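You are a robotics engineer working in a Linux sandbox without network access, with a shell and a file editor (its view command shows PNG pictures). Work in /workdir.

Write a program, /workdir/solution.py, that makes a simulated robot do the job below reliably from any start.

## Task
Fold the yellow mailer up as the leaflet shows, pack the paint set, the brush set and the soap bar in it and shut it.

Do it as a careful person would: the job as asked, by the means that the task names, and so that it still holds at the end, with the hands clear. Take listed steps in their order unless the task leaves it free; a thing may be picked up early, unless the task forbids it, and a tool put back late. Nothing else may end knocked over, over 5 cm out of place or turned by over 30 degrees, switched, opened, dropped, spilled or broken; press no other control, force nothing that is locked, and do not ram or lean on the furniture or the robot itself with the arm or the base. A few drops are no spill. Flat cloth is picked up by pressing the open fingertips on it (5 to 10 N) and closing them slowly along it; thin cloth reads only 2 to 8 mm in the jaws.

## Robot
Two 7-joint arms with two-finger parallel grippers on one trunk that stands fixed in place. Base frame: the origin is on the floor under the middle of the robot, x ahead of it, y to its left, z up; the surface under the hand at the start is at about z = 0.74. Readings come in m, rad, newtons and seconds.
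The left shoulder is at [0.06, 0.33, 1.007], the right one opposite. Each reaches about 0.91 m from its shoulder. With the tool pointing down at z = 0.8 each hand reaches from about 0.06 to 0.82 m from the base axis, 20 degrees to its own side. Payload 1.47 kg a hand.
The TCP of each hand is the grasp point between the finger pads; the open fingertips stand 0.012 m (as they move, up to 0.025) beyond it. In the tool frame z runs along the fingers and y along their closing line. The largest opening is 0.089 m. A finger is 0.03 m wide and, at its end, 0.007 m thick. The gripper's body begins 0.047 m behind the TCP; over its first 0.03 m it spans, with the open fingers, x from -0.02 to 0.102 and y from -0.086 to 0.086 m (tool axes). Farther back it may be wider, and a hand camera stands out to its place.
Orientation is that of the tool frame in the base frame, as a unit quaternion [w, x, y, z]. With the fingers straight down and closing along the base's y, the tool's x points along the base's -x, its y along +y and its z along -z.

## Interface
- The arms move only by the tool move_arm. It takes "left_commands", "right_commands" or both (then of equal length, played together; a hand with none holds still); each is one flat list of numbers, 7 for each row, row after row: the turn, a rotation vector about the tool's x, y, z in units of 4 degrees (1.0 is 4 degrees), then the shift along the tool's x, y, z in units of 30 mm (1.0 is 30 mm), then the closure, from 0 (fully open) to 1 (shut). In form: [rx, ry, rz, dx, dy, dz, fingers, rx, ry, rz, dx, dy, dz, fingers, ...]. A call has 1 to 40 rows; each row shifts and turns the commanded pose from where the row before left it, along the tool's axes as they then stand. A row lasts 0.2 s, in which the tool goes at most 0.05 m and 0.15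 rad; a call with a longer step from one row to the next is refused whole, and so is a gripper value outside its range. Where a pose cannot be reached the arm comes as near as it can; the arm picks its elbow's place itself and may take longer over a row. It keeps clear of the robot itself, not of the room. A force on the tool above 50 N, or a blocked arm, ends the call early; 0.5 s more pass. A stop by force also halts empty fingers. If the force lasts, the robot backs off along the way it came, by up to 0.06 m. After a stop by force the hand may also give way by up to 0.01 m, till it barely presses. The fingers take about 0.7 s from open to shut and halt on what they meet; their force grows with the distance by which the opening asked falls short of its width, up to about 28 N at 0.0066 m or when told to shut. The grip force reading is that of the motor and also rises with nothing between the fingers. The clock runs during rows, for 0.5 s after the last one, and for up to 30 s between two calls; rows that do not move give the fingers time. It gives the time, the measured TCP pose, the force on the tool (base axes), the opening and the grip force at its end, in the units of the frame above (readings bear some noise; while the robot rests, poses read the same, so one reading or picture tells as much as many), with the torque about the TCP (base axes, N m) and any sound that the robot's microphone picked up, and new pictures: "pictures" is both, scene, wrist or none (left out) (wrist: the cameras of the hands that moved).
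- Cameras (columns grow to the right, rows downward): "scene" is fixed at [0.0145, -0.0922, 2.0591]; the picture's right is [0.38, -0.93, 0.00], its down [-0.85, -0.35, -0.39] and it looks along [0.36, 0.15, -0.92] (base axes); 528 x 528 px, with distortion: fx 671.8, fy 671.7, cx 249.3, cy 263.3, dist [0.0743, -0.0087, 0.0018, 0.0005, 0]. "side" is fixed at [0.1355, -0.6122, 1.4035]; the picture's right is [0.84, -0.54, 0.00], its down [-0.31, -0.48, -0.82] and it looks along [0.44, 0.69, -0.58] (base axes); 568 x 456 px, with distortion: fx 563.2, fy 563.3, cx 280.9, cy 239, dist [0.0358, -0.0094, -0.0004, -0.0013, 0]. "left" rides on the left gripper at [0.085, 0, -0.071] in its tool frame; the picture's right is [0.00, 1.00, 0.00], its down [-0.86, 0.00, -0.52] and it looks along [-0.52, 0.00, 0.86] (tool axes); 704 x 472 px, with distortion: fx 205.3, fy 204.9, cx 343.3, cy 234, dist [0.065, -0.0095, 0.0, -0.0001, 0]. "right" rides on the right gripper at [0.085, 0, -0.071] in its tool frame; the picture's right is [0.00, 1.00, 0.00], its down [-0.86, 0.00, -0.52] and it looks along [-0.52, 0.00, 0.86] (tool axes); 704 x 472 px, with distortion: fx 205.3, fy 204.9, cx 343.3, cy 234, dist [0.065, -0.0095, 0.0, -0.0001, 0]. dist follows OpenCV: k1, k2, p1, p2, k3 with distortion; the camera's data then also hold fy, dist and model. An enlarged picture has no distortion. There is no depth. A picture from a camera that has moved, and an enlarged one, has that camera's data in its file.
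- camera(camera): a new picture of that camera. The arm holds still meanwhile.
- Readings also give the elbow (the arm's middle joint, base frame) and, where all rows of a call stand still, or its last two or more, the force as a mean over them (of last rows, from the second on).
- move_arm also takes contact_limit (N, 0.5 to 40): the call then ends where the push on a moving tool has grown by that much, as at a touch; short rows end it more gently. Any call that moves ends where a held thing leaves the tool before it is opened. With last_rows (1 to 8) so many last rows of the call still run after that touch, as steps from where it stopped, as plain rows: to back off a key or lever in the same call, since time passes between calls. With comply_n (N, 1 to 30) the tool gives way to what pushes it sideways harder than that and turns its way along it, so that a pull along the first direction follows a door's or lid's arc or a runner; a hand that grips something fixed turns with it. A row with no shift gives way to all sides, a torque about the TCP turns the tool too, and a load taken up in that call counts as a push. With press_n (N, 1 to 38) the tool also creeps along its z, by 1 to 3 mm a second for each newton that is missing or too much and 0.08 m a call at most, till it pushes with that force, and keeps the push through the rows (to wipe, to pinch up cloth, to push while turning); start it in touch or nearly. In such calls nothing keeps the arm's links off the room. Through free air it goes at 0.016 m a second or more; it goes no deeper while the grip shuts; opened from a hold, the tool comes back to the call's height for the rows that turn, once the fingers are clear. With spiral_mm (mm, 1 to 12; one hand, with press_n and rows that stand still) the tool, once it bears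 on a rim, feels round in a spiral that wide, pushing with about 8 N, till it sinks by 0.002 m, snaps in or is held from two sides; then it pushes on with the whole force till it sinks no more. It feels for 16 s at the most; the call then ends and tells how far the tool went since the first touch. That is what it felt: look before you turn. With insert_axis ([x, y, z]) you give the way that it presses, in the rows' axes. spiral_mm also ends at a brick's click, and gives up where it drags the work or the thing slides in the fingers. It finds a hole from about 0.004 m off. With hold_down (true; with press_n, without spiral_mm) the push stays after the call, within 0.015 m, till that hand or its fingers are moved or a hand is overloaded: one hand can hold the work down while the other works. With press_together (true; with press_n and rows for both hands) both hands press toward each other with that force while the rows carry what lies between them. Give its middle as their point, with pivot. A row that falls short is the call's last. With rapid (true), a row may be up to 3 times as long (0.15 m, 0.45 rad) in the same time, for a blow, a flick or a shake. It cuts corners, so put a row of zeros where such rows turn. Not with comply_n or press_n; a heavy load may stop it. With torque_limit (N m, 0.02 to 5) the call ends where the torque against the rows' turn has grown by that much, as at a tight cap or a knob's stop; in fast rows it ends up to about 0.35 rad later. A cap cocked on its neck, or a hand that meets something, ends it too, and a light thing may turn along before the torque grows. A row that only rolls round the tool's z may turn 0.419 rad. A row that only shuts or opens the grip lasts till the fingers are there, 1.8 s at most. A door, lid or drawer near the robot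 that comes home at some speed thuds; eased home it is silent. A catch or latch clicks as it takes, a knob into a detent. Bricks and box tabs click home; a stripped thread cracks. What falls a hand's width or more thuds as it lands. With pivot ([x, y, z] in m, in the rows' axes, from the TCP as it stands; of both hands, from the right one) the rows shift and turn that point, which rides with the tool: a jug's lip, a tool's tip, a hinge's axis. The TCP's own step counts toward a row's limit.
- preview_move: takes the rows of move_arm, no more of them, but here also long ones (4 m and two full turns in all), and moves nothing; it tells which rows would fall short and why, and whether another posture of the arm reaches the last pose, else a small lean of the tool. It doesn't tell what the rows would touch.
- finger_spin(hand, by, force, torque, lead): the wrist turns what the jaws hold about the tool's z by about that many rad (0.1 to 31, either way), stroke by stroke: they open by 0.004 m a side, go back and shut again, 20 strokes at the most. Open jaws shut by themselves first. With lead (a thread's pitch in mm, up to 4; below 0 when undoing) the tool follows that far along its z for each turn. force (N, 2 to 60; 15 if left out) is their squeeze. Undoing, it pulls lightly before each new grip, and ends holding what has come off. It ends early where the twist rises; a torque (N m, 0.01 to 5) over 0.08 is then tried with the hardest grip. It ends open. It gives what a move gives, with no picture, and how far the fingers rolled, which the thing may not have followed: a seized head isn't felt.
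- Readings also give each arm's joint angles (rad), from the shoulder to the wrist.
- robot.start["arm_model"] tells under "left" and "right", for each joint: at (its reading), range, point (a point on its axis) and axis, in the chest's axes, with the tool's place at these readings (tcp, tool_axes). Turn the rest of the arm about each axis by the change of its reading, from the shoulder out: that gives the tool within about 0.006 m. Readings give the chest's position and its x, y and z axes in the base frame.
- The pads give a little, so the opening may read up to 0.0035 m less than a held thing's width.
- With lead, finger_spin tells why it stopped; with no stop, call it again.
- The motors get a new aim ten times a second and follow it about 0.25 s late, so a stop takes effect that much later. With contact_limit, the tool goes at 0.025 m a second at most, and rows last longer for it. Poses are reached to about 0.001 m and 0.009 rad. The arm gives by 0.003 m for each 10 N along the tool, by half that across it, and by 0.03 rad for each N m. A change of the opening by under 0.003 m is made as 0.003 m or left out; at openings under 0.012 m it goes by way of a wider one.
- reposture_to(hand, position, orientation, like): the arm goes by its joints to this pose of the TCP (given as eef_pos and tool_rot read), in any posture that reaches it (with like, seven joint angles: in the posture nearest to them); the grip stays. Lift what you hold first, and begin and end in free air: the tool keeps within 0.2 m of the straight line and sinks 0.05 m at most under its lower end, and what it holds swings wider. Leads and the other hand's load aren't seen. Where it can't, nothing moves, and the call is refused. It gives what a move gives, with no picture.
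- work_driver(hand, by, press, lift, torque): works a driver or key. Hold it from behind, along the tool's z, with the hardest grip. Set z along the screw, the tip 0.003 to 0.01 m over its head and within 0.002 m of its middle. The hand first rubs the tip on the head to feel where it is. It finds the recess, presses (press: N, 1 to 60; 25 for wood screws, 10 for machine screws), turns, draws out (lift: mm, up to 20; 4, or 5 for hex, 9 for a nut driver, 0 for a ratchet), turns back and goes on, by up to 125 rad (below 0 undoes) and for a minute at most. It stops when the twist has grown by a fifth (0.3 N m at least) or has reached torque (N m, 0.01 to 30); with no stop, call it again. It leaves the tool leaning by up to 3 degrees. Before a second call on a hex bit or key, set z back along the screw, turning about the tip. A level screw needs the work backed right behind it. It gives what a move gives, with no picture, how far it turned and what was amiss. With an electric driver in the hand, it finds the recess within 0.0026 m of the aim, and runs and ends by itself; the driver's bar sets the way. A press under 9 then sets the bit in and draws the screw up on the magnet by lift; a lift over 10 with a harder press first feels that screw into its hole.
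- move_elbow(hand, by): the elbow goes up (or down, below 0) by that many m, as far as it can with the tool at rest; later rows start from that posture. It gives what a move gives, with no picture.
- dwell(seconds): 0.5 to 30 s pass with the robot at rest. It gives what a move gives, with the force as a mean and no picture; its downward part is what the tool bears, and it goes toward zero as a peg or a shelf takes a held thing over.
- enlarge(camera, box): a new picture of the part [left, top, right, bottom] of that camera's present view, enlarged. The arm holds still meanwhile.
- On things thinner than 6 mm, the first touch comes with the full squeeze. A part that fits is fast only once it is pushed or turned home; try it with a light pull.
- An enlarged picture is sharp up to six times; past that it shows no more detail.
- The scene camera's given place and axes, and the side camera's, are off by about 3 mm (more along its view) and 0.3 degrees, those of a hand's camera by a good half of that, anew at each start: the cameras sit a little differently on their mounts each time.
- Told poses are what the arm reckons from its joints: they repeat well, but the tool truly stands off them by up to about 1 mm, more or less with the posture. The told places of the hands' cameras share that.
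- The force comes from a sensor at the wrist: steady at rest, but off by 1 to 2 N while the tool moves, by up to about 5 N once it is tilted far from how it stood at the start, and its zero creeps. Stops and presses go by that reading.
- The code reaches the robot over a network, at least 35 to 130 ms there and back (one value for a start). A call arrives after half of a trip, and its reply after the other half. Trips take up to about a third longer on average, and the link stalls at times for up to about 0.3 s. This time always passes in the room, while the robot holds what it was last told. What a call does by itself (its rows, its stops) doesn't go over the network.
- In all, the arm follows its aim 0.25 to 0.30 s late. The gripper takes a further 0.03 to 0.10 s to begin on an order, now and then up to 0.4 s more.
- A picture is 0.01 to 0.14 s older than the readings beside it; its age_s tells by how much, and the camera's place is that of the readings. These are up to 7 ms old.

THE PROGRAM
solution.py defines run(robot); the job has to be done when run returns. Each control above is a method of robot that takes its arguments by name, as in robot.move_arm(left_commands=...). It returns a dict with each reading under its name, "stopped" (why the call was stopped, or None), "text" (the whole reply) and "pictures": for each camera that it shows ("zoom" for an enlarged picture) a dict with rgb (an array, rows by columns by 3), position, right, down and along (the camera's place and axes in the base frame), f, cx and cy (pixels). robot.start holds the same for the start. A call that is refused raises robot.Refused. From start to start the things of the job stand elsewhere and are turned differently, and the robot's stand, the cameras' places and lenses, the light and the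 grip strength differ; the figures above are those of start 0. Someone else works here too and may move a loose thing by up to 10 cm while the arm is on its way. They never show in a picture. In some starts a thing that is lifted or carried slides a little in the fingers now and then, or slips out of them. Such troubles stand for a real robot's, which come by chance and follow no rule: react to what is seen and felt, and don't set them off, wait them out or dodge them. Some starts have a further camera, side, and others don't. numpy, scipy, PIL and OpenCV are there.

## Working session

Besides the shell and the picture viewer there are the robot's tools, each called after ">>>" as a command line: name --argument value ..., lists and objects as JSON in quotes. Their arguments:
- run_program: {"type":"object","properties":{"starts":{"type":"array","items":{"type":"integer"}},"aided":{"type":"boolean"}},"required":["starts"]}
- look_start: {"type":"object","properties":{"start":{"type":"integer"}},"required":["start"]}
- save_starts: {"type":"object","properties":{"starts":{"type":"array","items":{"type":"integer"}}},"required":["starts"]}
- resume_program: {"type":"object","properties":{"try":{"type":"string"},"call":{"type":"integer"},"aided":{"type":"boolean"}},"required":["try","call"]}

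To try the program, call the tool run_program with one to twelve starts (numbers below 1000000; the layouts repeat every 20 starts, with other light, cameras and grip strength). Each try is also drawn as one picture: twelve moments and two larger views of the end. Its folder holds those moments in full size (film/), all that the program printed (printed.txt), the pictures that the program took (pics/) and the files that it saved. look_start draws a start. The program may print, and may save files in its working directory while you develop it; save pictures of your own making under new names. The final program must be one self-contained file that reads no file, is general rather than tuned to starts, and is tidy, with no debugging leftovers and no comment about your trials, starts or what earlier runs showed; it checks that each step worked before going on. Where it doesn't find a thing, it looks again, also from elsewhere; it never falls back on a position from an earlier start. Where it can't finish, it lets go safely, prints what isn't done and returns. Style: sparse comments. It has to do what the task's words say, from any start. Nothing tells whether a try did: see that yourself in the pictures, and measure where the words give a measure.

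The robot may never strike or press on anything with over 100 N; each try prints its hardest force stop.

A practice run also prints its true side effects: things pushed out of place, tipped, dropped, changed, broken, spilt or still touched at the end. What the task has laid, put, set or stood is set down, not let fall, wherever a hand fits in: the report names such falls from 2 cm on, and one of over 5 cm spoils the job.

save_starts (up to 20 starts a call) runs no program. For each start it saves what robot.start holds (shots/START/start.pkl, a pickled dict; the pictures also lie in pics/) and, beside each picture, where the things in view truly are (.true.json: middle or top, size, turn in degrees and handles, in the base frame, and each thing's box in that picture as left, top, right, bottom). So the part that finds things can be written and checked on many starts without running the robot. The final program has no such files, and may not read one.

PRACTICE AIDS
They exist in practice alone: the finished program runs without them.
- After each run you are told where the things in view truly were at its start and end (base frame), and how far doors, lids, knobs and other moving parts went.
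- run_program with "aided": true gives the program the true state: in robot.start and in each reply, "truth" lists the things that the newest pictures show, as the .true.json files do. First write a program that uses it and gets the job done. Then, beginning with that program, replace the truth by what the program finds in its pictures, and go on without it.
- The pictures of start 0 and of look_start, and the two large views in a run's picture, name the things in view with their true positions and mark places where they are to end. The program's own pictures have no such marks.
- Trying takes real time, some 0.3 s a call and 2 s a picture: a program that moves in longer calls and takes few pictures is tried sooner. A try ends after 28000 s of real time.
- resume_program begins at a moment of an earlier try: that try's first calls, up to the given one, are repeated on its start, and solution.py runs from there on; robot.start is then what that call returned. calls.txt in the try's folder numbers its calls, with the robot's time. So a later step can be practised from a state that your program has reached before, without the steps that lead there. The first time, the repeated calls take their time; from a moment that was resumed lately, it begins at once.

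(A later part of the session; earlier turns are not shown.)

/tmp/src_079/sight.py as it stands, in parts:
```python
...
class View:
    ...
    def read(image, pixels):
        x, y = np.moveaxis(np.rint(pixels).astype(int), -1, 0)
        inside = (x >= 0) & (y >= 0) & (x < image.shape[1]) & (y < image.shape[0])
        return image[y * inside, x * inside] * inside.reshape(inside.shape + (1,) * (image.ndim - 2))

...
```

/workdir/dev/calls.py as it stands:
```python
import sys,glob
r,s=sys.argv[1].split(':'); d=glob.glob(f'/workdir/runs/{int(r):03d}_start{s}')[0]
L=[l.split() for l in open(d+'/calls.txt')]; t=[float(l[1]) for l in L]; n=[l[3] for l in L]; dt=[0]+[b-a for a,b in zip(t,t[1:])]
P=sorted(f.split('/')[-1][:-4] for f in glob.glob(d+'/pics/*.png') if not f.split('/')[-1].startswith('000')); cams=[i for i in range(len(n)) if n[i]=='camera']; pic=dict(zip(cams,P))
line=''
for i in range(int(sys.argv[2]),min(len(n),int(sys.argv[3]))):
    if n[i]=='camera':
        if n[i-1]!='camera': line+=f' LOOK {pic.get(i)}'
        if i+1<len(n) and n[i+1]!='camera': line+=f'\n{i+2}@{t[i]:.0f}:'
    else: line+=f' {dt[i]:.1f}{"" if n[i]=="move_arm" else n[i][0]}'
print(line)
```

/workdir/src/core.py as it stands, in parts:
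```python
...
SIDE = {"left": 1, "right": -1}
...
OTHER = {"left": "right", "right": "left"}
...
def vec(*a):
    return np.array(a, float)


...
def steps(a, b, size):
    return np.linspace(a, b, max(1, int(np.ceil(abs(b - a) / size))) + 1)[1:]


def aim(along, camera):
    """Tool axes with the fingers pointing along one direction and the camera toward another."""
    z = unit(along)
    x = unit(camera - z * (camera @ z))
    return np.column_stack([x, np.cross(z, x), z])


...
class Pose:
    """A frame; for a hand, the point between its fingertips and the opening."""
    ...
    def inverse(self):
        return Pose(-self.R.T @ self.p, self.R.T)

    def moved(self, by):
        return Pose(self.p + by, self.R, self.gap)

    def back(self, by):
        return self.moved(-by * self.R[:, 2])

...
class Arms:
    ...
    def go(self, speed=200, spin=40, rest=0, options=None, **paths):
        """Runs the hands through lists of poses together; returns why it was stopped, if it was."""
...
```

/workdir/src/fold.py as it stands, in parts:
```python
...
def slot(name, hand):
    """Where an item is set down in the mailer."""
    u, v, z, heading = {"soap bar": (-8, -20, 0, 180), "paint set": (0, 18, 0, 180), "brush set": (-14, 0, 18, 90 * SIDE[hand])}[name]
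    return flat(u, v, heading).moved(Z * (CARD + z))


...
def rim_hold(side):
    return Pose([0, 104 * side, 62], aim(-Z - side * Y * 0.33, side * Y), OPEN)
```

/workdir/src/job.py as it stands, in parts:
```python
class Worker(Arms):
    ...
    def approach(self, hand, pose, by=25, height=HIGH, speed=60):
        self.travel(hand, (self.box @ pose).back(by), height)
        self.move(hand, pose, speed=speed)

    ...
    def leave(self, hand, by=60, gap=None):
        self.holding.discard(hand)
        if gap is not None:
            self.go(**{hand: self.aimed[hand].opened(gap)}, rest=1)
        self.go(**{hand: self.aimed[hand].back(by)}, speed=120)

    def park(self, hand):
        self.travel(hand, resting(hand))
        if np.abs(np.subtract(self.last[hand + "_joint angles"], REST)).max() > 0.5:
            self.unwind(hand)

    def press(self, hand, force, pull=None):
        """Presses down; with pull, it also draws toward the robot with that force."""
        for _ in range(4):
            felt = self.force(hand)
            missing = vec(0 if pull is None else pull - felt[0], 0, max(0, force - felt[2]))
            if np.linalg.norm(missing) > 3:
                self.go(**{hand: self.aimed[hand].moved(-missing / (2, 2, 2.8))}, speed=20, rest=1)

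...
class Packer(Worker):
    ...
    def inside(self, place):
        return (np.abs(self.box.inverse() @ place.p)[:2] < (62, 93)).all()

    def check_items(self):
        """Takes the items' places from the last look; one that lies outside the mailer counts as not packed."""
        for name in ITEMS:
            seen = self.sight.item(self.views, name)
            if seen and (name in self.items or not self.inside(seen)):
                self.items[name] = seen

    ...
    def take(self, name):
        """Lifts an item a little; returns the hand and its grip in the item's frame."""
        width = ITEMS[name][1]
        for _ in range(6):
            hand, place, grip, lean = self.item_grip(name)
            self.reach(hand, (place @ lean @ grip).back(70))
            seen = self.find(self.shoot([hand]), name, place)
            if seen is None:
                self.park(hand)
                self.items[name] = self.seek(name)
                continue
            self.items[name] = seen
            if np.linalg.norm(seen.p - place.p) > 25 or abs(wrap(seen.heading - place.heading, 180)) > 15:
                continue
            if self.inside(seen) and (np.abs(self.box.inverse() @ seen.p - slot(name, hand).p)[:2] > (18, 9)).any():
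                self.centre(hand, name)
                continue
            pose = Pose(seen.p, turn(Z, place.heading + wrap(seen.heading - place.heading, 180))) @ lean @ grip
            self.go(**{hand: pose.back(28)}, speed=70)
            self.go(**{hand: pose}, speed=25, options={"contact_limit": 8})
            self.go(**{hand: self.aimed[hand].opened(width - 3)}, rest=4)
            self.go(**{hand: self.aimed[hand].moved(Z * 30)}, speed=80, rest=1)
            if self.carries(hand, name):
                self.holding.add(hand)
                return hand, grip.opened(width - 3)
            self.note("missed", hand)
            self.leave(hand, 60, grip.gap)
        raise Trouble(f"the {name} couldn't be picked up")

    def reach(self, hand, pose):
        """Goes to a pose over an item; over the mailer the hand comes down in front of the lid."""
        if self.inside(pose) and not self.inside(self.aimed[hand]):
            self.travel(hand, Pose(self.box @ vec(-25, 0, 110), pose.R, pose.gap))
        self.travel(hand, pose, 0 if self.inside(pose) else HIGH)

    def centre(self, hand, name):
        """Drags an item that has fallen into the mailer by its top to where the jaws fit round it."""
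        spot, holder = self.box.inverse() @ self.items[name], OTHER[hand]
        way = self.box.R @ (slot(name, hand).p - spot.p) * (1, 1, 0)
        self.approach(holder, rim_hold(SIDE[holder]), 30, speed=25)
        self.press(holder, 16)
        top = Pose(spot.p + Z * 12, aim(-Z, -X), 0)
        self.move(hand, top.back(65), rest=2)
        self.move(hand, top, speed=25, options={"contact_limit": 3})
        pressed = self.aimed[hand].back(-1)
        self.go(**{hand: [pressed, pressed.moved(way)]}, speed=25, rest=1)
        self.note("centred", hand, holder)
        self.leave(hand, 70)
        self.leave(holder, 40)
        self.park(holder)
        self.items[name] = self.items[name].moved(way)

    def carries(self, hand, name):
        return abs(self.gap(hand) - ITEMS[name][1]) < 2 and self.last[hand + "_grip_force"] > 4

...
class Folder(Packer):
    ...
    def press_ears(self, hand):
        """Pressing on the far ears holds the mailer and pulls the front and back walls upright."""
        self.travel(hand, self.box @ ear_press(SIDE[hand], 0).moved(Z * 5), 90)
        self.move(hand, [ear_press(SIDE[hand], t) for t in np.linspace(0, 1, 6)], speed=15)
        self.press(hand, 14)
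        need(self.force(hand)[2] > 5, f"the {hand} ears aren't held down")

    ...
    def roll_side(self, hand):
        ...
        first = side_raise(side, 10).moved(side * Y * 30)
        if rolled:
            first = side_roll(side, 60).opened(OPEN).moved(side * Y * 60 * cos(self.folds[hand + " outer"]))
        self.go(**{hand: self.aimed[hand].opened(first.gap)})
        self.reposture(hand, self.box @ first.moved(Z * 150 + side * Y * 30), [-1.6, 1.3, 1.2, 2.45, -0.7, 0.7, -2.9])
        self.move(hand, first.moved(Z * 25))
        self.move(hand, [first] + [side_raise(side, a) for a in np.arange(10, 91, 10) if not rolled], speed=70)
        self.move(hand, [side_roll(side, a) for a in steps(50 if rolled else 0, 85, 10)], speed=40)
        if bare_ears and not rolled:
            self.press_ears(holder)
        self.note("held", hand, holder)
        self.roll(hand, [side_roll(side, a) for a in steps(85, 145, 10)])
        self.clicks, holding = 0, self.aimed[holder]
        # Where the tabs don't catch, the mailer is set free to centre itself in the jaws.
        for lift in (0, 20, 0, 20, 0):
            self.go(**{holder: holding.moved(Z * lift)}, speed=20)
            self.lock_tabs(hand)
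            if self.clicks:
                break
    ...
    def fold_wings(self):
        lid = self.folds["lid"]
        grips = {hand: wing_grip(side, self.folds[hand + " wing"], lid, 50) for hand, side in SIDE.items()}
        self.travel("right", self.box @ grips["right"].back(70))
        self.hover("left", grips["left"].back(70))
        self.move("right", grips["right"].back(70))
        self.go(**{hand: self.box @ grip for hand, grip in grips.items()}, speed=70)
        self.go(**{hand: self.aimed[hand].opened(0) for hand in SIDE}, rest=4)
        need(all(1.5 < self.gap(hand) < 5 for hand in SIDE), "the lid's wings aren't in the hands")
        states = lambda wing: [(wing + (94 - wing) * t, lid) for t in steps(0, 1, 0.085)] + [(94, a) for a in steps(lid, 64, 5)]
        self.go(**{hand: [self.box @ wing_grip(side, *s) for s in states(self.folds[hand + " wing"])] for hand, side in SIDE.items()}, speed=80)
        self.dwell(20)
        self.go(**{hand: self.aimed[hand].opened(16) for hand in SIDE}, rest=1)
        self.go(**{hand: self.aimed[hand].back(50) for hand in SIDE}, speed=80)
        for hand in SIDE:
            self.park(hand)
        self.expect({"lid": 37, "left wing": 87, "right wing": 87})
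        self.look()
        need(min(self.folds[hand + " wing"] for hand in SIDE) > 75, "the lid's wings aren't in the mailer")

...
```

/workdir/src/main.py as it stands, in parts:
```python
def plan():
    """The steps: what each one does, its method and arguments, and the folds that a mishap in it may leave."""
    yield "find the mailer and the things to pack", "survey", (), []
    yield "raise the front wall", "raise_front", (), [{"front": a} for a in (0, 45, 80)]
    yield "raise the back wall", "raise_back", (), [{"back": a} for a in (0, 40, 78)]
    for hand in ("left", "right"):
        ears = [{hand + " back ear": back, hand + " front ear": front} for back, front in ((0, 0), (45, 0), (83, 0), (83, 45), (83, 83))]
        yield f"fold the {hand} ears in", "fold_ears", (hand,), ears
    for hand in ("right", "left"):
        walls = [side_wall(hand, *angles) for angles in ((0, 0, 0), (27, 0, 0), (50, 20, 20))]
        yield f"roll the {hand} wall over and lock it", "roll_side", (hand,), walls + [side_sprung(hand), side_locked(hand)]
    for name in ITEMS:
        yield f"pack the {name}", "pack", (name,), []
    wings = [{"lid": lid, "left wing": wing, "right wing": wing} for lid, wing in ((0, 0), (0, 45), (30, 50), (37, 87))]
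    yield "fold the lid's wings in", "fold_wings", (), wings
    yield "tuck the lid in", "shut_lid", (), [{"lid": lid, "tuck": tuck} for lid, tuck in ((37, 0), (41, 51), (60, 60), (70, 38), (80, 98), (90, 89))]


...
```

View /tmp/a.png

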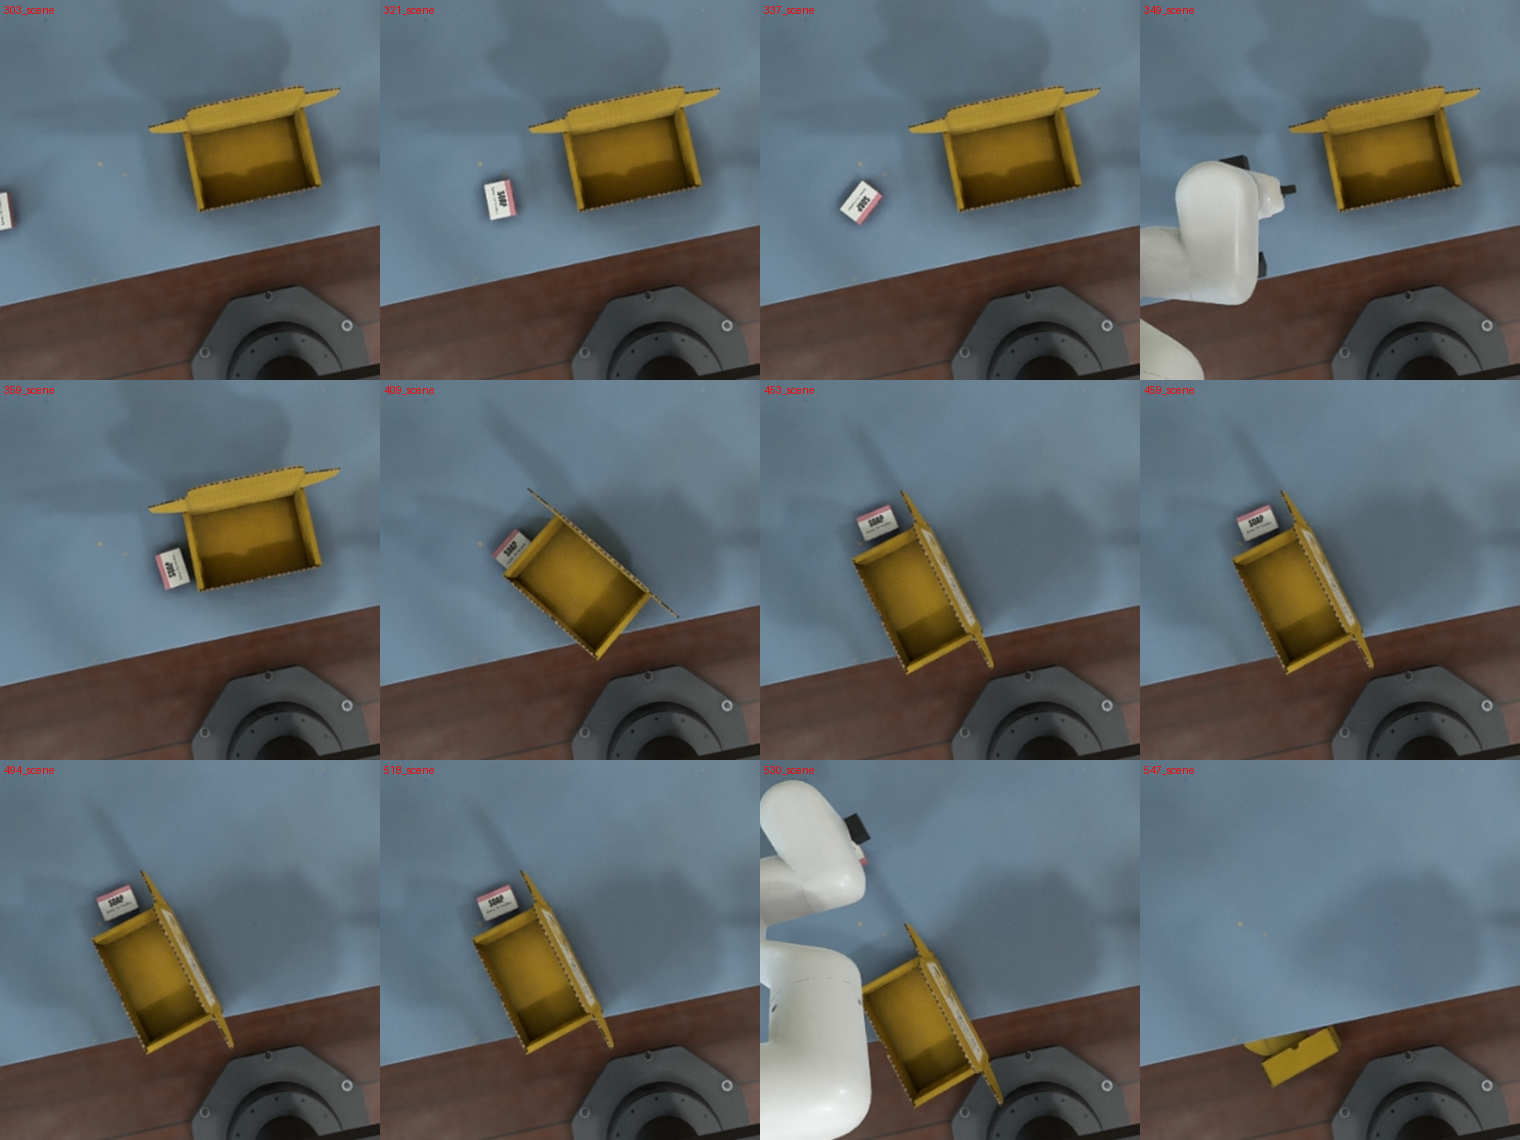

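```bash
cd /workdir && sed -n 1,150p src/sight.py
```

```text
ITEMS = {"soap bar": (56, 40, 18), "paint set": (92, 52, 18), "brush set": (128, 30, 16)}
CAMERAS = ("scene", "left", "right")


def blank():
    """Each panel's parent and outline on the flat blank; the first edge is its crease."""
    mirrored = lambda points, i, k: [(i * u, k * v) for u, v in points]
    whole = lambda half: mirrored(half[:1], 1, -1) + half + mirrored(half[:0:-1], 1, -1)
    panels = {
        "floor": (None, whole([(-61.5, 93), (61.5, 93)])),
        "front": ("floor", whole([(-61.5, 90.3), (-124.5, 90.3), (-124.5, 11), (-116.5, 8), (-113.5, 1)])),
        "back": ("floor", whole([(61.5, 90.3), (124.5, 90.3)])),
        "lid": ("back", whole([(124.5, 82.7), (244, 82.7)])),
        "tuck": ("lid", whole([(244, 77.2), (281, 77.2), (295, 71.3), (301, 57.2)])),
    }
    ear = [(65, 90.3), (122, 90.3), (120, 122), (106.5, 147), (65, 147)]
    wing = [(128, 82.7), (238, 82.7), (218.5, 135.5), (178, 135.5), (163, 126), (141, 107), (130.5, 92)]
    for hand, k in SIDE.items():
        panels[hand + " front ear"] = "front", mirrored(ear, -1, k)
        panels[hand + " back ear"] = "back", mirrored(ear, 1, k)
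        panels[hand + " outer"] = "floor", mirrored([(-62.8, 93), (62.8, 93), (62.8, 156), (-62.8, 156)], 1, k)
        panels[hand + " top"] = hand + " outer", mirrored([(-60, 156), (60, 156), (60, 163), (-60, 163)], 1, k)
        panels[hand + " inner"] = hand + " top", mirrored([(-58.5, 163), (58.5, 163), (55.5, 225), (-55.5, 225)], 1, k)
        panels[hand + " wing"] = "lid", mirrored(wing, 1, k)
    return {name: (parent, np.array([(u, v, 0) for u, v in outline])) for name, (parent, outline) in panels.items()}


class Mailer:
    """The hinged card as a model: where its rims are, and which of them stand against the background."""

    def __init__(self):
        self.panels = blank()
        self.chart = np.full((1000, 1000), -1, np.int16)
        rims = []
        for i, (_, outline) in enumerate(self.panels.values()):
            cv2.fillPoly(self.chart, [np.rint(outline[:, 1::-1] * 2 + (500, 300)).astype(np.int32)], i)
            for a, b in zip(outline, np.roll(outline, -1, 0)):
                count = int(np.linalg.norm(b - a) / 5) + 1
                rims += [(i, *(a + (b - a) * (j + 0.5) / count + Z * z), *unit(b - a)) for j in range(count) for z in (0, CARD)]
        rims = np.array(rims)
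        self.owner, self.points, self.tangents = rims[:, 0].astype(int), rims[:, 1:4], rims[:, 4:]

    def frames(self, box, folds):
        frames = {None: box}
        for name, (parent, outline) in self.panels.items():
            along, off = unit(outline[1] - outline[0]), outline.mean(0) - outline[0]
            axis = np.cross(off - along * (off @ along), Z)
            frames[name] = frames[parent] @ about(outline[0] + Z * CARD / 2, axis, folds.get(name, 0))
        return list(frames.values())[1:]

    def rims(self, frames):
        R, p = np.array([f.R for f in frames])[self.owner], np.array([f.p for f in frames])[self.owner]
        return np.einsum("nij,nj->ni", R, self.points) + p, np.einsum("nij,nj->ni", R, self.tangents)

    def faces(self, folds):
        """Points spread over the card, in the mailer's frame."""
        cells = self.chart[::56, 24::56]
        return np.vstack([frame @ np.pad(np.argwhere(cells == i) * 28.0 - (150, 238), ((0, 0), (0, 1)))
                          for i, frame in enumerate(self.frames(flat(0, 0, 0), folds))])

    def covers(self, frames, eye, points):
        hit = np.zeros(len(points), bool)
        for i, frame in enumerate(frames):
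            start, ray = frame.inverse() @ eye, (points - eye) @ frame.R
            for z in (0, CARD):
                far = (z - start[2]) / (ray[:, 2] + 1e-9)
                cell = np.clip((start[:2] + ray[:, :2] * far[:, None]) * 2 + (300.5, 500.5), 0, 999).astype(int)
                hit |= (self.chart[cell[:, 0], cell[:, 1]] == i) & (far > 0)
        return hit

    def skyline(self, frames, eye):
        """The rim points on the silhouette, each with its outward direction."""
        points, tangents = self.rims(frames)
        out = np.cross(tangents, points - eye)
        out /= np.linalg.norm(out, axis=1, keepdims=True) + 1e-9
        ahead, behind = (self.covers(frames, eye, points + out * k) for k in (0.9, -0.9))
        chosen = np.flatnonzero(ahead != behind)
        return chosen, np.where(ahead[chosen, None], -out[chosen], out[chosen])


def filled(mask):
    mask = cv2.morphologyEx(mask, cv2.MORPH_CLOSE, np.ones((3, 3)))
    return cv2.drawContours(mask, cv2.findContours(mask, cv2.RETR_EXTERNAL, cv2.CHAIN_APPROX_NONE)[0], -1, 1, -1)


class View:
    """A picture, sorted by colour, with its camera's place."""

    def __init__(self, name, picture):
        self.name, self.picture = name, picture
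        self.drift = np.zeros(6)
        self.rgb = cv2.GaussianBlur(picture["rgb"].astype(np.float32), (0, 0), 0.7) + 8

    def sort(self, cloth):
        """Colours are judged against that of the table."""
        r, g, b = np.log(self.rgb / cloth).astype(np.float32).transpose(2, 0, 1)
        light = (r + g + b) / 3
        glare = self.rgb.min(2) > 250
        self.table = (np.abs(b - r) < 0.17) & (np.abs(g - (r + b) / 2) < 0.07) & (light > -0.85) & ~glare
        self.card = (g - b > 0.5) & (r > g)
        self.marks = {"soap bar": (r - g > 0.4) & (g - b < 0.2), "paint set": b - r > 0.45, "brush set": (g - r > 0.1) & (g - b > 0.3)}
        self.label = (light > 0.05) & (r - b > 0.15) & ~self.card | glare
        # In the mailer's shade only the hues are left to go by.
        self.pale = (r - b > 0.2) & (g - b > 0.04) & (g - b < 0.5) & (r - g < 0.36) & (light > -0.9) | glare
        self.stripes = {**self.marks, "paint set": b - r > 0.27}
        marked = np.any(list(self.marks.values()), 0) | glare
        printed = (self.label | marked).astype(np.uint8)
        other = (~self.table & ~self.card).astype(np.uint8)
        sharp, blurred = filled(printed), filled(cv2.dilate(printed, np.ones((3, 3))) & other)
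        strict = filled(printed & (marked | (r - b > 0.24)))
        self.things = (sharp, sharp), (sharp, sharp | other), (blurred, blurred | other), (strict, strict)
        solid = cv2.morphologyEx(((g - b > 0.85) & (r > g)).astype(np.uint8), cv2.MORPH_OPEN, np.ones((3, 3)))
        _, parts, stats, _ = cv2.connectedComponentsWithStats(solid)
        solid = (solid > 0) & (stats[parts, 4] > 150)
        contours = cv2.findContours(self.card.astype(np.uint8), cv2.RETR_LIST, cv2.CHAIN_APPROX_NONE)[0]
        at = np.vstack([np.zeros((0, 1, 2), int), *contours])[::2, 0]
        soft = cv2.GaussianBlur(self.card.astype(np.float32), (0, 0), 1.5)
        out = -np.column_stack([cv2.Sobel(soft, -1, *d)[at[:, 1], at[:, 0]] for d in ((1, 0), (0, 1))])
        out /= np.linalg.norm(out, axis=1, keepdims=True) + 1e-9
        good = self.read(solid, at - 2.5 * out) & self.read(self.table, at + 3.5 * out) & self.read(self.table, at + 6 * out)
        self.edges, self.outward = (at + 0.15 * out)[good], out[good]

    @staticmethod
    def read(image, pixels):
        x, y = np.moveaxis(np.rint(pixels).astype(int), -1, 0)
        inside = (x >= 0) & (y >= 0) & (x < image.shape[1]) & (y < image.shape[0])
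        return image[y * inside, x * inside] * inside.reshape(inside.shape + (1,) * (image.ndim - 2))

    def pose(self):
        axes = np.column_stack([self.picture[k] for k in ("right", "down", "along")])
        told = Pose((self.picture["position"] - TABLE) * 1e3, axes)
        return told @ Pose(self.drift[:3], Rotation.from_rotvec(np.radians(self.drift[3:])).as_matrix())

    def project(self, points):
        x, y, z = np.moveaxis(self.pose().inverse() @ points, -1, 0)
        seen = z > np.hypot(x, y) / 2.1
        x, y = (c / np.where(seen, z, np.inf) for c in (x, y))
        k1, k2, p1, p2, _ = self.picture["dist"]
        rr = x * x + y * y
        bulge = 1 + k1 * rr + k2 * rr * rr
        column = self.picture["f"] * (x * bulge + 2 * p1 * x * y + p2 * (rr + 2 * x * x)) + self.picture["cx"]
        row = self.picture["fy"] * (y * bulge + 2 * p2 * x * y + p1 * (rr + 2 * y * y)) + self.picture["cy"]
        return np.where(seen[..., None], np.stack([column, row], -1), -1e4)

    def above(self, image, points):
        return self.read(image, self.project(points))
```

```bash
cd /workdir && for s in 69 77 71; do echo == $s; cat runs/079_start$s/printed.txt | cut -c1-200; done; python3 dev/calls.py 79:69 200 300; echo; python3 dev/calls.py 79:77 205 340
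```

```text
== 69
roll side: the right wall has sprung open
roll side: the right wall has sprung open
roll side: stopped in row 4 (right hand): the force on the tool passed its limit at 72 N (the readings are from after the stop); the commanded pose is now the measured one
roll side: the right inner wall is stuck
roll side: the mailer isn't seen as it should be
roll side: the mailer isn't seen as it should be
roll side: the mailer isn't seen as it should be
Not done: roll the right wall over and lock it; roll the left wall over and lock it; pack the soap bar; pack the paint set; pack the brush set; fold the lid's wings in; tuck the lid in
== 77
roll side: the left inner wall is stuck
roll side: the left hand fell short
roll side: the left inner wall is stuck
roll side: the left wall has sprung open
roll side: the left wall has sprung open
roll side: the left wall has sprung open
roll side: the left wall has sprung open
Not done: roll the left wall over and lock it; pack the soap bar; pack the paint set; pack the brush set; fold the lid's wings in; tuck the lid in
== 71
The mailer is packed and shut.
 1.2 1.0 4.2 3.2 LOOK 234_scene
208@432: 1.1 1.2 2.0 0.8 3.2 1.8 2.0 1.2 1.2 1.4 LOOK 247_scene
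221@448: 1.1 1.6 1.0 1.2 1.0 0.8 6.0r 1.4 4.8 3.2 1.6 2.3 1.0 1.1 1.0 1.0 2.4 0.8 1.4 2.9 6.4 5.6 5.6 1.6 2.1 2.8 6.4 5.6 5.6 1.6 2.1 2.7 6.4 5.6 5.6 1.6 2.1 2.7 6.4 5.6 5.6 1.6 2.1 2.7 6.4 5.6 5.6 1.0 1.3 1.1 LOOK 305_scene
274@603: 1.5 1.4 1.0 1.4 2.8 8.6 4.2r LOOK 315_scene
284@624: 5.2 LOOK 319_scene
288@629: 1.1 1.4 2.2 1.0 1.0 1.0 1.0 0.8 4.8r 1.4 1.0 2.3 2.3

 1.8 2.8 1.3 1.2 3.0 LOOK 240_scene
214@445: 4.7 LOOK 244_scene
218@450: 1.2 1.2 2.1 0.8 3.2 1.8 2.1 1.4 1.2 1.5 LOOK 257_scene
231@467: 1.2 1.6 1.1 1.2 1.0 1.4 5.2r 1.6 4.8 3.8 1.7 2.2 1.0 1.1 1.0 1.0 2.4 0.8 1.6 2.7 6.5 5.6 1.0 1.2 1.3 1.8 1.4 1.1 1.2 3.0 8.7 0.8 4.3r LOOK 295_scene
267@544: 4.7 LOOK 299_scene
271@548: 1.1 1.2 2.1 0.8 3.2 2.0 2.0 1.2 1.3 1.4 LOOK 312_scene
284@565: 1.2 1.6 1.0 1.3 1.0 1.4 5.2r 1.4 4.8 3.8 2.0 1.0 1.4 1.1 1.4 9.2 0.8 4.4r 3.3 LOOK 335_scene
306@613: 5.3 LOOK 339_scene
310@618: 1.1 1.6 1.0 1.3 1.0 0.8 3.1r 1.1 1.0 0.8 1.1 1.4 5.2 2.8r 3.6 LOOK 357_scene
328@645: 5.5 LOOK 361_scene
332@651: 1.1 1.6 1.1 1.2 1.0 0.9 5.0r 1.5 1.0
```

```bash
cd /workdir && python3 - <<'E'
import re
p='src/job.py'; s=open(p).read()
s=s.replace('''    def check_items(self):
''','''    def hemmed(self, place):
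        """Whether a thing lies so close beside the upright mailer that the open hand would push it."""
        return self.folds["back"] > 45 and not self.inside(place) and (np.abs(self.box.inverse() @ place.p)[:2] < (140, 200)).all()

    def check_items(self):
''')
s=s.replace('''            self.reach(hand, (place @ lean @ grip).back(70))
            seen =''','''            self.reach(hand, (self.on_top(name) if self.hemmed(place) else place @ lean @ grip).back(70))
            seen =''')
s=s.replace('''                continue
            if self.inside(seen) and (np''','''                continue
            if self.hemmed(place):
                u, v, _ = self.box.inverse() @ seen.p
                self.drag_item(hand, name, vec(min(0, -10 - u) * (abs(v) > 110), np.copysign(245, v) - v, 0))
                continue
            if self.inside(seen) and (np''')
old=s[s.index('    def centre(self, hand, name):'):s.index('    def carries(self')]
new='''    def on_top(self, name):
        return Pose(self.items[name].p + Z * 12, self.box.R @ aim(-Z, -X), 0)

    def drag_item(self, hand, name, way):
        """Drags an item by its top; the way is given in the mailer's axes."""
        way = self.box.R @ way
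        self.go(**{hand: self.on_top(name).back(30)}, speed=70, rest=2)
        self.go(**{hand: self.on_top(name)}, speed=25, options={"contact_limit": 3})
        pressed = self.aimed[hand].back(-1)
        self.go(**{hand: [pressed, pressed.moved(way)]}, speed=25, rest=1)
        self.note("item dragged", hand)
        self.leave(hand, 70)
        self.items[name] = self.items[name].moved(way)

    def centre(self, hand, name):
        """Brings an item that has fallen into the mailer to where the jaws fit round it."""
        holder = OTHER[hand]
        self.approach(holder, rim_hold(SIDE[holder]), 30, speed=25)
        self.press(holder, 16)
        self.go(**{hand: self.on_top(name).back(65)}, rest=2)
        self.drag_item(hand, name, (slot(name, hand).p - self.box.inverse() @ self.items[name].p) * (1, 1, 0))
        self.leave(holder, 40)
        self.park(holder)

'''
s=s.replace(old,new)
s=s.replace('steps(lid, 64, 5)','steps(lid, 62, 5)').replace('{"lid": 37, "left wing": 87','{"lid": 40, "left wing": 87')
s=s.replace('''        if bare_ears and not rolled:
            self.press_ears(holder)
''','''        self.note("rolled", hand, holder)
        if bare_ears and not rolled:
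            self.press_ears(holder)
''')
open(p,'w').write(s)
p='src/main.py'; s=open(p).read()
s=s.replace('(37, 87))','(40, 87))').replace('((37, 0), (41','((40, 0), (41')
open(p,'w').write(s)
E
(cat /tmp/built.py; echo "def trial(A):
    PEEK[0] = {'rolled','held','low','pinched','swept','crease','tuck','in','shut','item dragged'}; stages(A)") | ./mk; cp -r src /tmp/src_090
```

```text
(no output)
```

>>> run_program --starts '[69,77,71,65,67,86,60,61,64,41,63,25]' --aided true

```text
start 69: the program ran to its end; ended at 909 s after 483 calls; force stops 0; side effects: none; picture: runs/090_start69/film.png
truly, at the start (base frame, m): yellow mailer middle [0.59, 0.009, 0.741], turned -129.0 degrees; paint set middle [0.59, 0.293, 0.749], turned 24.0 degrees; yellow mailer inside top [0.593, 0.007, 0.743], turned -129.0 degrees; brush set middle [0.58, -0.431, 0.748], turned 9.0 degrees; soap bar middle [0.772, 0.337, 0.749], turned 107.0 degrees; yellow mailer right inner wall middle [0.467, -0.141, 0.741], turned to 0.0 degrees (shut 90.0, open 0.0); yellow mailer right wall top middle [0.489, -0.114, 0.741], turned to 0.0 degrees (shut 90.0, open 0.0); yellow mailer right front ear middle [0.445, -0.023, 0.741], turned to -0.0 degrees (shut 90.0, open 0.0); yellow mailer front wall middle [0.519, 0.068, 0.741], turned to 0.0 degrees (shut 90.0, open 0.0); yellow mailer right outer wall middle [0.511, -0.087, 0.741], turned to 0.0 degrees (shut 90.0, open 0.0); yellow mailer left front ear middle [0.594, 0.158, 0.741], turned to -0.0 degrees (shut 90.0, open 0.0); yellow mailer right back ear middle [0.587, -0.14, 0.741], turned to 0.0 degrees (shut 90.0, open 0.0); yellow mailer left outer wall middle [0.67, 0.106, 0.741], turned to 0.0 degrees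 (shut 90.0, open 0.0); yellow mailer left wall top middle [0.692, 0.133, 0.741], turned to 0.0 degrees (shut 90.0, open 0.0); yellow mailer left inner wall middle [0.714, 0.159, 0.741], turned to 0.0 degrees (shut 90.0, open 0.0); yellow mailer back wall middle [0.662, -0.05, 0.741], turned to -0.0 degrees (shut 90.0, open 0.0)
truly, at the end (base frame, m): yellow mailer middle [0.523, 0.0, 0.741], turned -89.0 degrees; paint set middle [0.526, 0.019, 0.752], turned -179.0 degrees; yellow mailer inside top [0.527, 0.0, 0.743], turned -89.0 degrees; brush set middle [0.511, -0.002, 0.769], turned -90.0 degrees; soap bar middle [0.515, -0.048, 0.752], turned 0.0 degrees; yellow mailer left wall top middle [0.522, 0.09, 0.804], turned to 93.0 degrees (shut 90.0, open 0.0); yellow mailer right wall top middle [0.525, -0.09, 0.804], turned to 92.1 degrees (shut 90.0, open 0.0); yellow mailer left front ear middle [0.488, 0.09, 0.772], turned to 89.5 degrees (shut 90.0, open 0.0); yellow mailer right front ear middle [0.49, -0.09, 0.772], turned to 89.5 degrees (shut 90.0, open 0.0); yellow mailer left outer wall middle [0.522, 0.094, 0.773], turned to 89.6 degrees (shut 90.0, open 0.0); yellow mailer right outer wall middle [0.525, -0.093, 0.773], turned to 89.6 degrees (shut 90.0, open 0.0); yellow mailer left lid wing middle [0.523, 0.083, 0.779], turned to 89.0 degrees (shut 90.0, open 0.0); yellow mailer left inner wall middle [0.522, 0.087, 0.773], turned to 86.4 degrees (shut 90.0, open 0.0); yellow mailer right lid wing middle [0.525, -0.082, 0.779], turned to 89.0 degrees (shut 90.0, open 0.0); yellow mailer right inner wall middle [0.524, -0.086, 0.773], turned to 87.3 degrees (shut 90.0, open 0.0); yellow mailer left back ear middle [0.556, 0.091, 0.771], turned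 to 89.6 degrees (shut 90.0, open 0.0)
truly, parts that move: yellow mailer right inner wall turns from 90 (shut) to 0 (open) degrees: 0 at the start, 0 to 109.7 on the way, 87.3 at the end; yellow mailer right wall top turns from 90 (shut) to 0 (open) degrees: 0 at the start, -0.1 to 98.2 on the way, 92.1 at the end; yellow mailer right front ear turns from 90 (shut) to 0 (open) degrees: -0 at the start, -0.5 to 150.1 on the way, 89.5 at the end; yellow mailer front wall turns from 90 (shut) to 0 (open) degrees: 0 at the start, 0 to 134.5 on the way, 89.2 at the end; yellow mailer right outer wall turns from 90 (shut) to 0 (open) degrees: 0 at the start, 0 to 92.7 on the way, 89.6 at the end; yellow mailer left front ear turns from 90 (shut) to 0 (open) degrees: -0 at the start, -0.5 to 149.4 on the way, 89.5 at the end; yellow mailer right back ear turns from 90 (shut) to 0 (open) degrees: 0 at the start, -1.2 to 152 on the way, 89.6 at the end; yellow mailer left outer wall turns from 90 (shut) to 0 (open) degrees: 0 at the start, 0 to 90.4 on the way, 89.6 at the end
== done 483 mishaps ['#12 stopped in row 5 (left hand): the held thing left ']

start 77: the program ran to its end; ended at 957 s after 503 calls; force stops 0; side effects: none; picture: runs/090_start77/film.png
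truly, at the start (base frame, m): yellow mailer middle [0.474, 0.013, 0.741], turned -60.0 degrees; paint set middle [0.462, 0.258, 0.749], turned 58.0 degrees; yellow mailer inside top [0.477, 0.015, 0.743], turned -60.0 degrees; brush set middle [0.459, -0.476, 0.748], turned -21.0 degrees; soap bar middle [0.602, 0.367, 0.749], turned 167.0 degrees; yellow mailer right inner wall middle [0.571, -0.155, 0.741], turned to 0.0 degrees (shut 90.0, open 0.0); yellow mailer right wall top middle [0.554, -0.125, 0.741], turned to 0.0 degrees (shut 90.0, open 0.0); yellow mailer right outer wall middle [0.536, -0.095, 0.741], turned to 0.0 degrees (shut 90.0, open 0.0); yellow mailer right front ear middle [0.453, -0.135, 0.741], turned to -0.0 degrees (shut 90.0, open 0.0); yellow mailer right back ear middle [0.612, -0.043, 0.741], turned to 0.0 degrees (shut 90.0, open 0.0); yellow mailer left wall top middle [0.394, 0.151, 0.741], turned to 0.0 degrees (shut 90.0, open 0.0); yellow mailer left inner wall middle [0.376, 0.181, 0.741], turned to 0.0 degrees (shut 90.0, open 0.0); yellow mailer left outer wall middle [0.411, 0.121, 0.741], turned to 0.0 degrees (shut 90.0, open 0.0); yellow mailer left back ear middle [0.494, 0.16, 0.741], turned to 0.0 degrees (shut 90.0, open 0.0); yellow mailer left front ear middle [0.336, 0.068, 0.741], turned to -0.0 degrees (shut 90.0, open 0.0); yellow mailer right lid wing middle [0.687, 0.015, 0.741], turned to 0.0 degrees (shut 90.0, open 0.0)
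truly, at the end (base frame, m): yellow mailer middle [0.525, 0.0, 0.741], turned -90.0 degrees; paint set middle [0.528, 0.018, 0.752], turned -179.0 degrees; yellow mailer inside top [0.529, 0.0, 0.743], turned -90.0 degrees; brush set middle [0.514, 0.002, 0.769], turned -90.0 degrees; soap bar middle [0.521, -0.051, 0.752], turned 0.0 degrees; yellow mailer left wall top middle [0.524, 0.09, 0.804], turned to 93.0 degrees (shut 90.0, open 0.0); yellow mailer right wall top middle [0.525, -0.09, 0.804], turned to 92.4 degrees (shut 90.0, open 0.0); yellow mailer right front ear middle [0.491, -0.09, 0.772], turned to 89.5 degrees (shut 90.0, open 0.0); yellow mailer left front ear middle [0.49, 0.09, 0.772], turned to 89.5 degrees (shut 90.0, open 0.0); yellow mailer left outer wall middle [0.524, 0.093, 0.773], turned to 89.6 degrees (shut 90.0, open 0.0); yellow mailer right outer wall middle [0.525, -0.094, 0.773], turned to 89.6 degrees (shut 90.0, open 0.0); yellow mailer left lid wing middle [0.524, 0.082, 0.779], turned to 89.0 degrees (shut 90.0, open 0.0); yellow mailer right lid wing middle [0.525, -0.083, 0.779], turned to 89.0 degrees (shut 90.0, open 0.0); yellow mailer right inner wall middle [0.525, -0.087, 0.773], turned to 87.0 degrees (shut 90.0, open 0.0); yellow mailer left inner wall middle [0.524, 0.086, 0.773], turned to 86.3 degrees (shut 90.0, open 0.0); yellow mailer left back ear middle [0.558, 0.09, 0.771], turned to 89.6 degrees (shut 90.0, open 0.0)
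truly, parts that move: yellow mailer right inner wall turns from 90 (shut) to 0 (open) degrees: 0 at the start, 0 to 107.9 on the way, 87 at the end; yellow mailer right wall top turns from 90 (shut) to 0 (open) degrees: 0 at the start, 0 to 98.2 on the way, 92.4 at the end; yellow mailer right outer wall turns from 90 (shut) to 0 (open) degrees: 0 at the start, 0 to 92.4 on the way, 89.6 at the end; yellow mailer right front ear turns from 90 (shut) to 0 (open) degrees: -0 at the start, -0.2 to 149.7 on the way, 89.5 at the end; yellow mailer right back ear turns from 90 (shut) to 0 (open) degrees: 0 at the start, -1.2 to 151.5 on the way, 89.6 at the end; yellow mailer left wall top turns from 90 (shut) to 0 (open) degrees: 0 at the start, -0.1 to 99.6 on the way, 93 at the end; yellow mailer left inner wall turns from 90 (shut) to 0 (open) degrees: 0 at the start, 0 to 108.2 on the way, 86.3 at the end; yellow mailer left outer wall turns from 90 (shut) to 0 (open) degrees: 0 at the start, 0 to 90.4 on the way, 89.6 at the end
== done 503 mishaps []

start 71: the program ran to its end; ended at 832 s after 437 calls; force stops 0; side effects: none; picture: runs/090_start71/film.png
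truly, at the start (base frame, m): yellow mailer middle [0.454, -0.043, 0.741], turned -87.0 degrees; paint set middle [0.491, 0.246, 0.749], turned 61.0 degrees; yellow mailer inside top [0.458, -0.043, 0.743], turned -87.0 degrees; brush set middle [0.369, -0.49, 0.748], turned 85.0 degrees; soap bar middle [0.585, 0.145, 0.749], turned -108.0 degrees; yellow mailer right back ear middle [0.551, -0.155, 0.741], turned to 0.0 degrees (shut 90.0, open 0.0); yellow mailer right inner wall middle [0.464, -0.237, 0.741], turned to 0.0 degrees (shut 90.0, open 0.0); yellow mailer right wall top middle [0.462, -0.202, 0.741], turned to 0.0 degrees (shut 90.0, open 0.0); yellow mailer right lid wing middle [0.644, -0.138, 0.741], turned to 0.0 degrees (shut 90.0, open 0.0); yellow mailer right outer wall middle [0.46, -0.168, 0.741], turned to 0.0 degrees (shut 90.0, open 0.0); yellow mailer left inner wall middle [0.444, 0.151, 0.741], turned to 0.0 degrees (shut 90.0, open 0.0); yellow mailer left wall top middle [0.445, 0.117, 0.741], turned to 0.0 degrees (shut 90.0, open 0.0); yellow mailer left outer wall middle [0.447, 0.082, 0.741], turned to 0.0 degrees (shut 90.0, open 0.0); yellow mailer back wall middle [0.547, -0.038, 0.741], turned to -0.0 degrees (shut 90.0, open 0.0); yellow mailer right front ear middle [0.368, -0.165, 0.741], turned to -0.0 degrees (shut 90.0, open 0.0); yellow mailer lid middle [0.638, -0.033, 0.741], turned to -0.0 degrees (shut 90.0, open 0.0)
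truly, at the end (base frame, m): yellow mailer middle [0.523, -0.004, 0.741], turned -90.0 degrees; paint set middle [0.524, 0.013, 0.752], turned -180.0 degrees; yellow mailer inside top [0.527, -0.004, 0.743], turned -90.0 degrees; brush set middle [0.511, -0.007, 0.769], turned 89.0 degrees; soap bar middle [0.513, -0.055, 0.752], turned 179.0 degrees; yellow mailer right wall top middle [0.522, -0.094, 0.804], turned to 92.8 degrees (shut 90.0, open 0.0); yellow mailer left wall top middle [0.523, 0.086, 0.804], turned to 93.1 degrees (shut 90.0, open 0.0); yellow mailer right front ear middle [0.488, -0.094, 0.772], turned to 89.5 degrees (shut 90.0, open 0.0); yellow mailer left front ear middle [0.489, 0.086, 0.772], turned to 89.5 degrees (shut 90.0, open 0.0); yellow mailer right outer wall middle [0.522, -0.098, 0.773], turned to 89.6 degrees (shut 90.0, open 0.0); yellow mailer right lid wing middle [0.523, -0.086, 0.779], turned to 89.0 degrees (shut 90.0, open 0.0); yellow mailer right inner wall middle [0.522, -0.09, 0.773], turned to 86.6 degrees (shut 90.0, open 0.0); yellow mailer left outer wall middle [0.524, 0.089, 0.773], turned to 89.6 degrees (shut 90.0, open 0.0); yellow mailer left lid wing middle [0.524, 0.078, 0.779], turned to 89.0 degrees (shut 90.0, open 0.0); yellow mailer left inner wall middle [0.523, 0.082, 0.773], turned to 86.3 degrees (shut 90.0, open 0.0); yellow mailer right back ear middle [0.556, -0.094, 0.771], turned to 89.6 degrees (shut 90.0, open 0.0)
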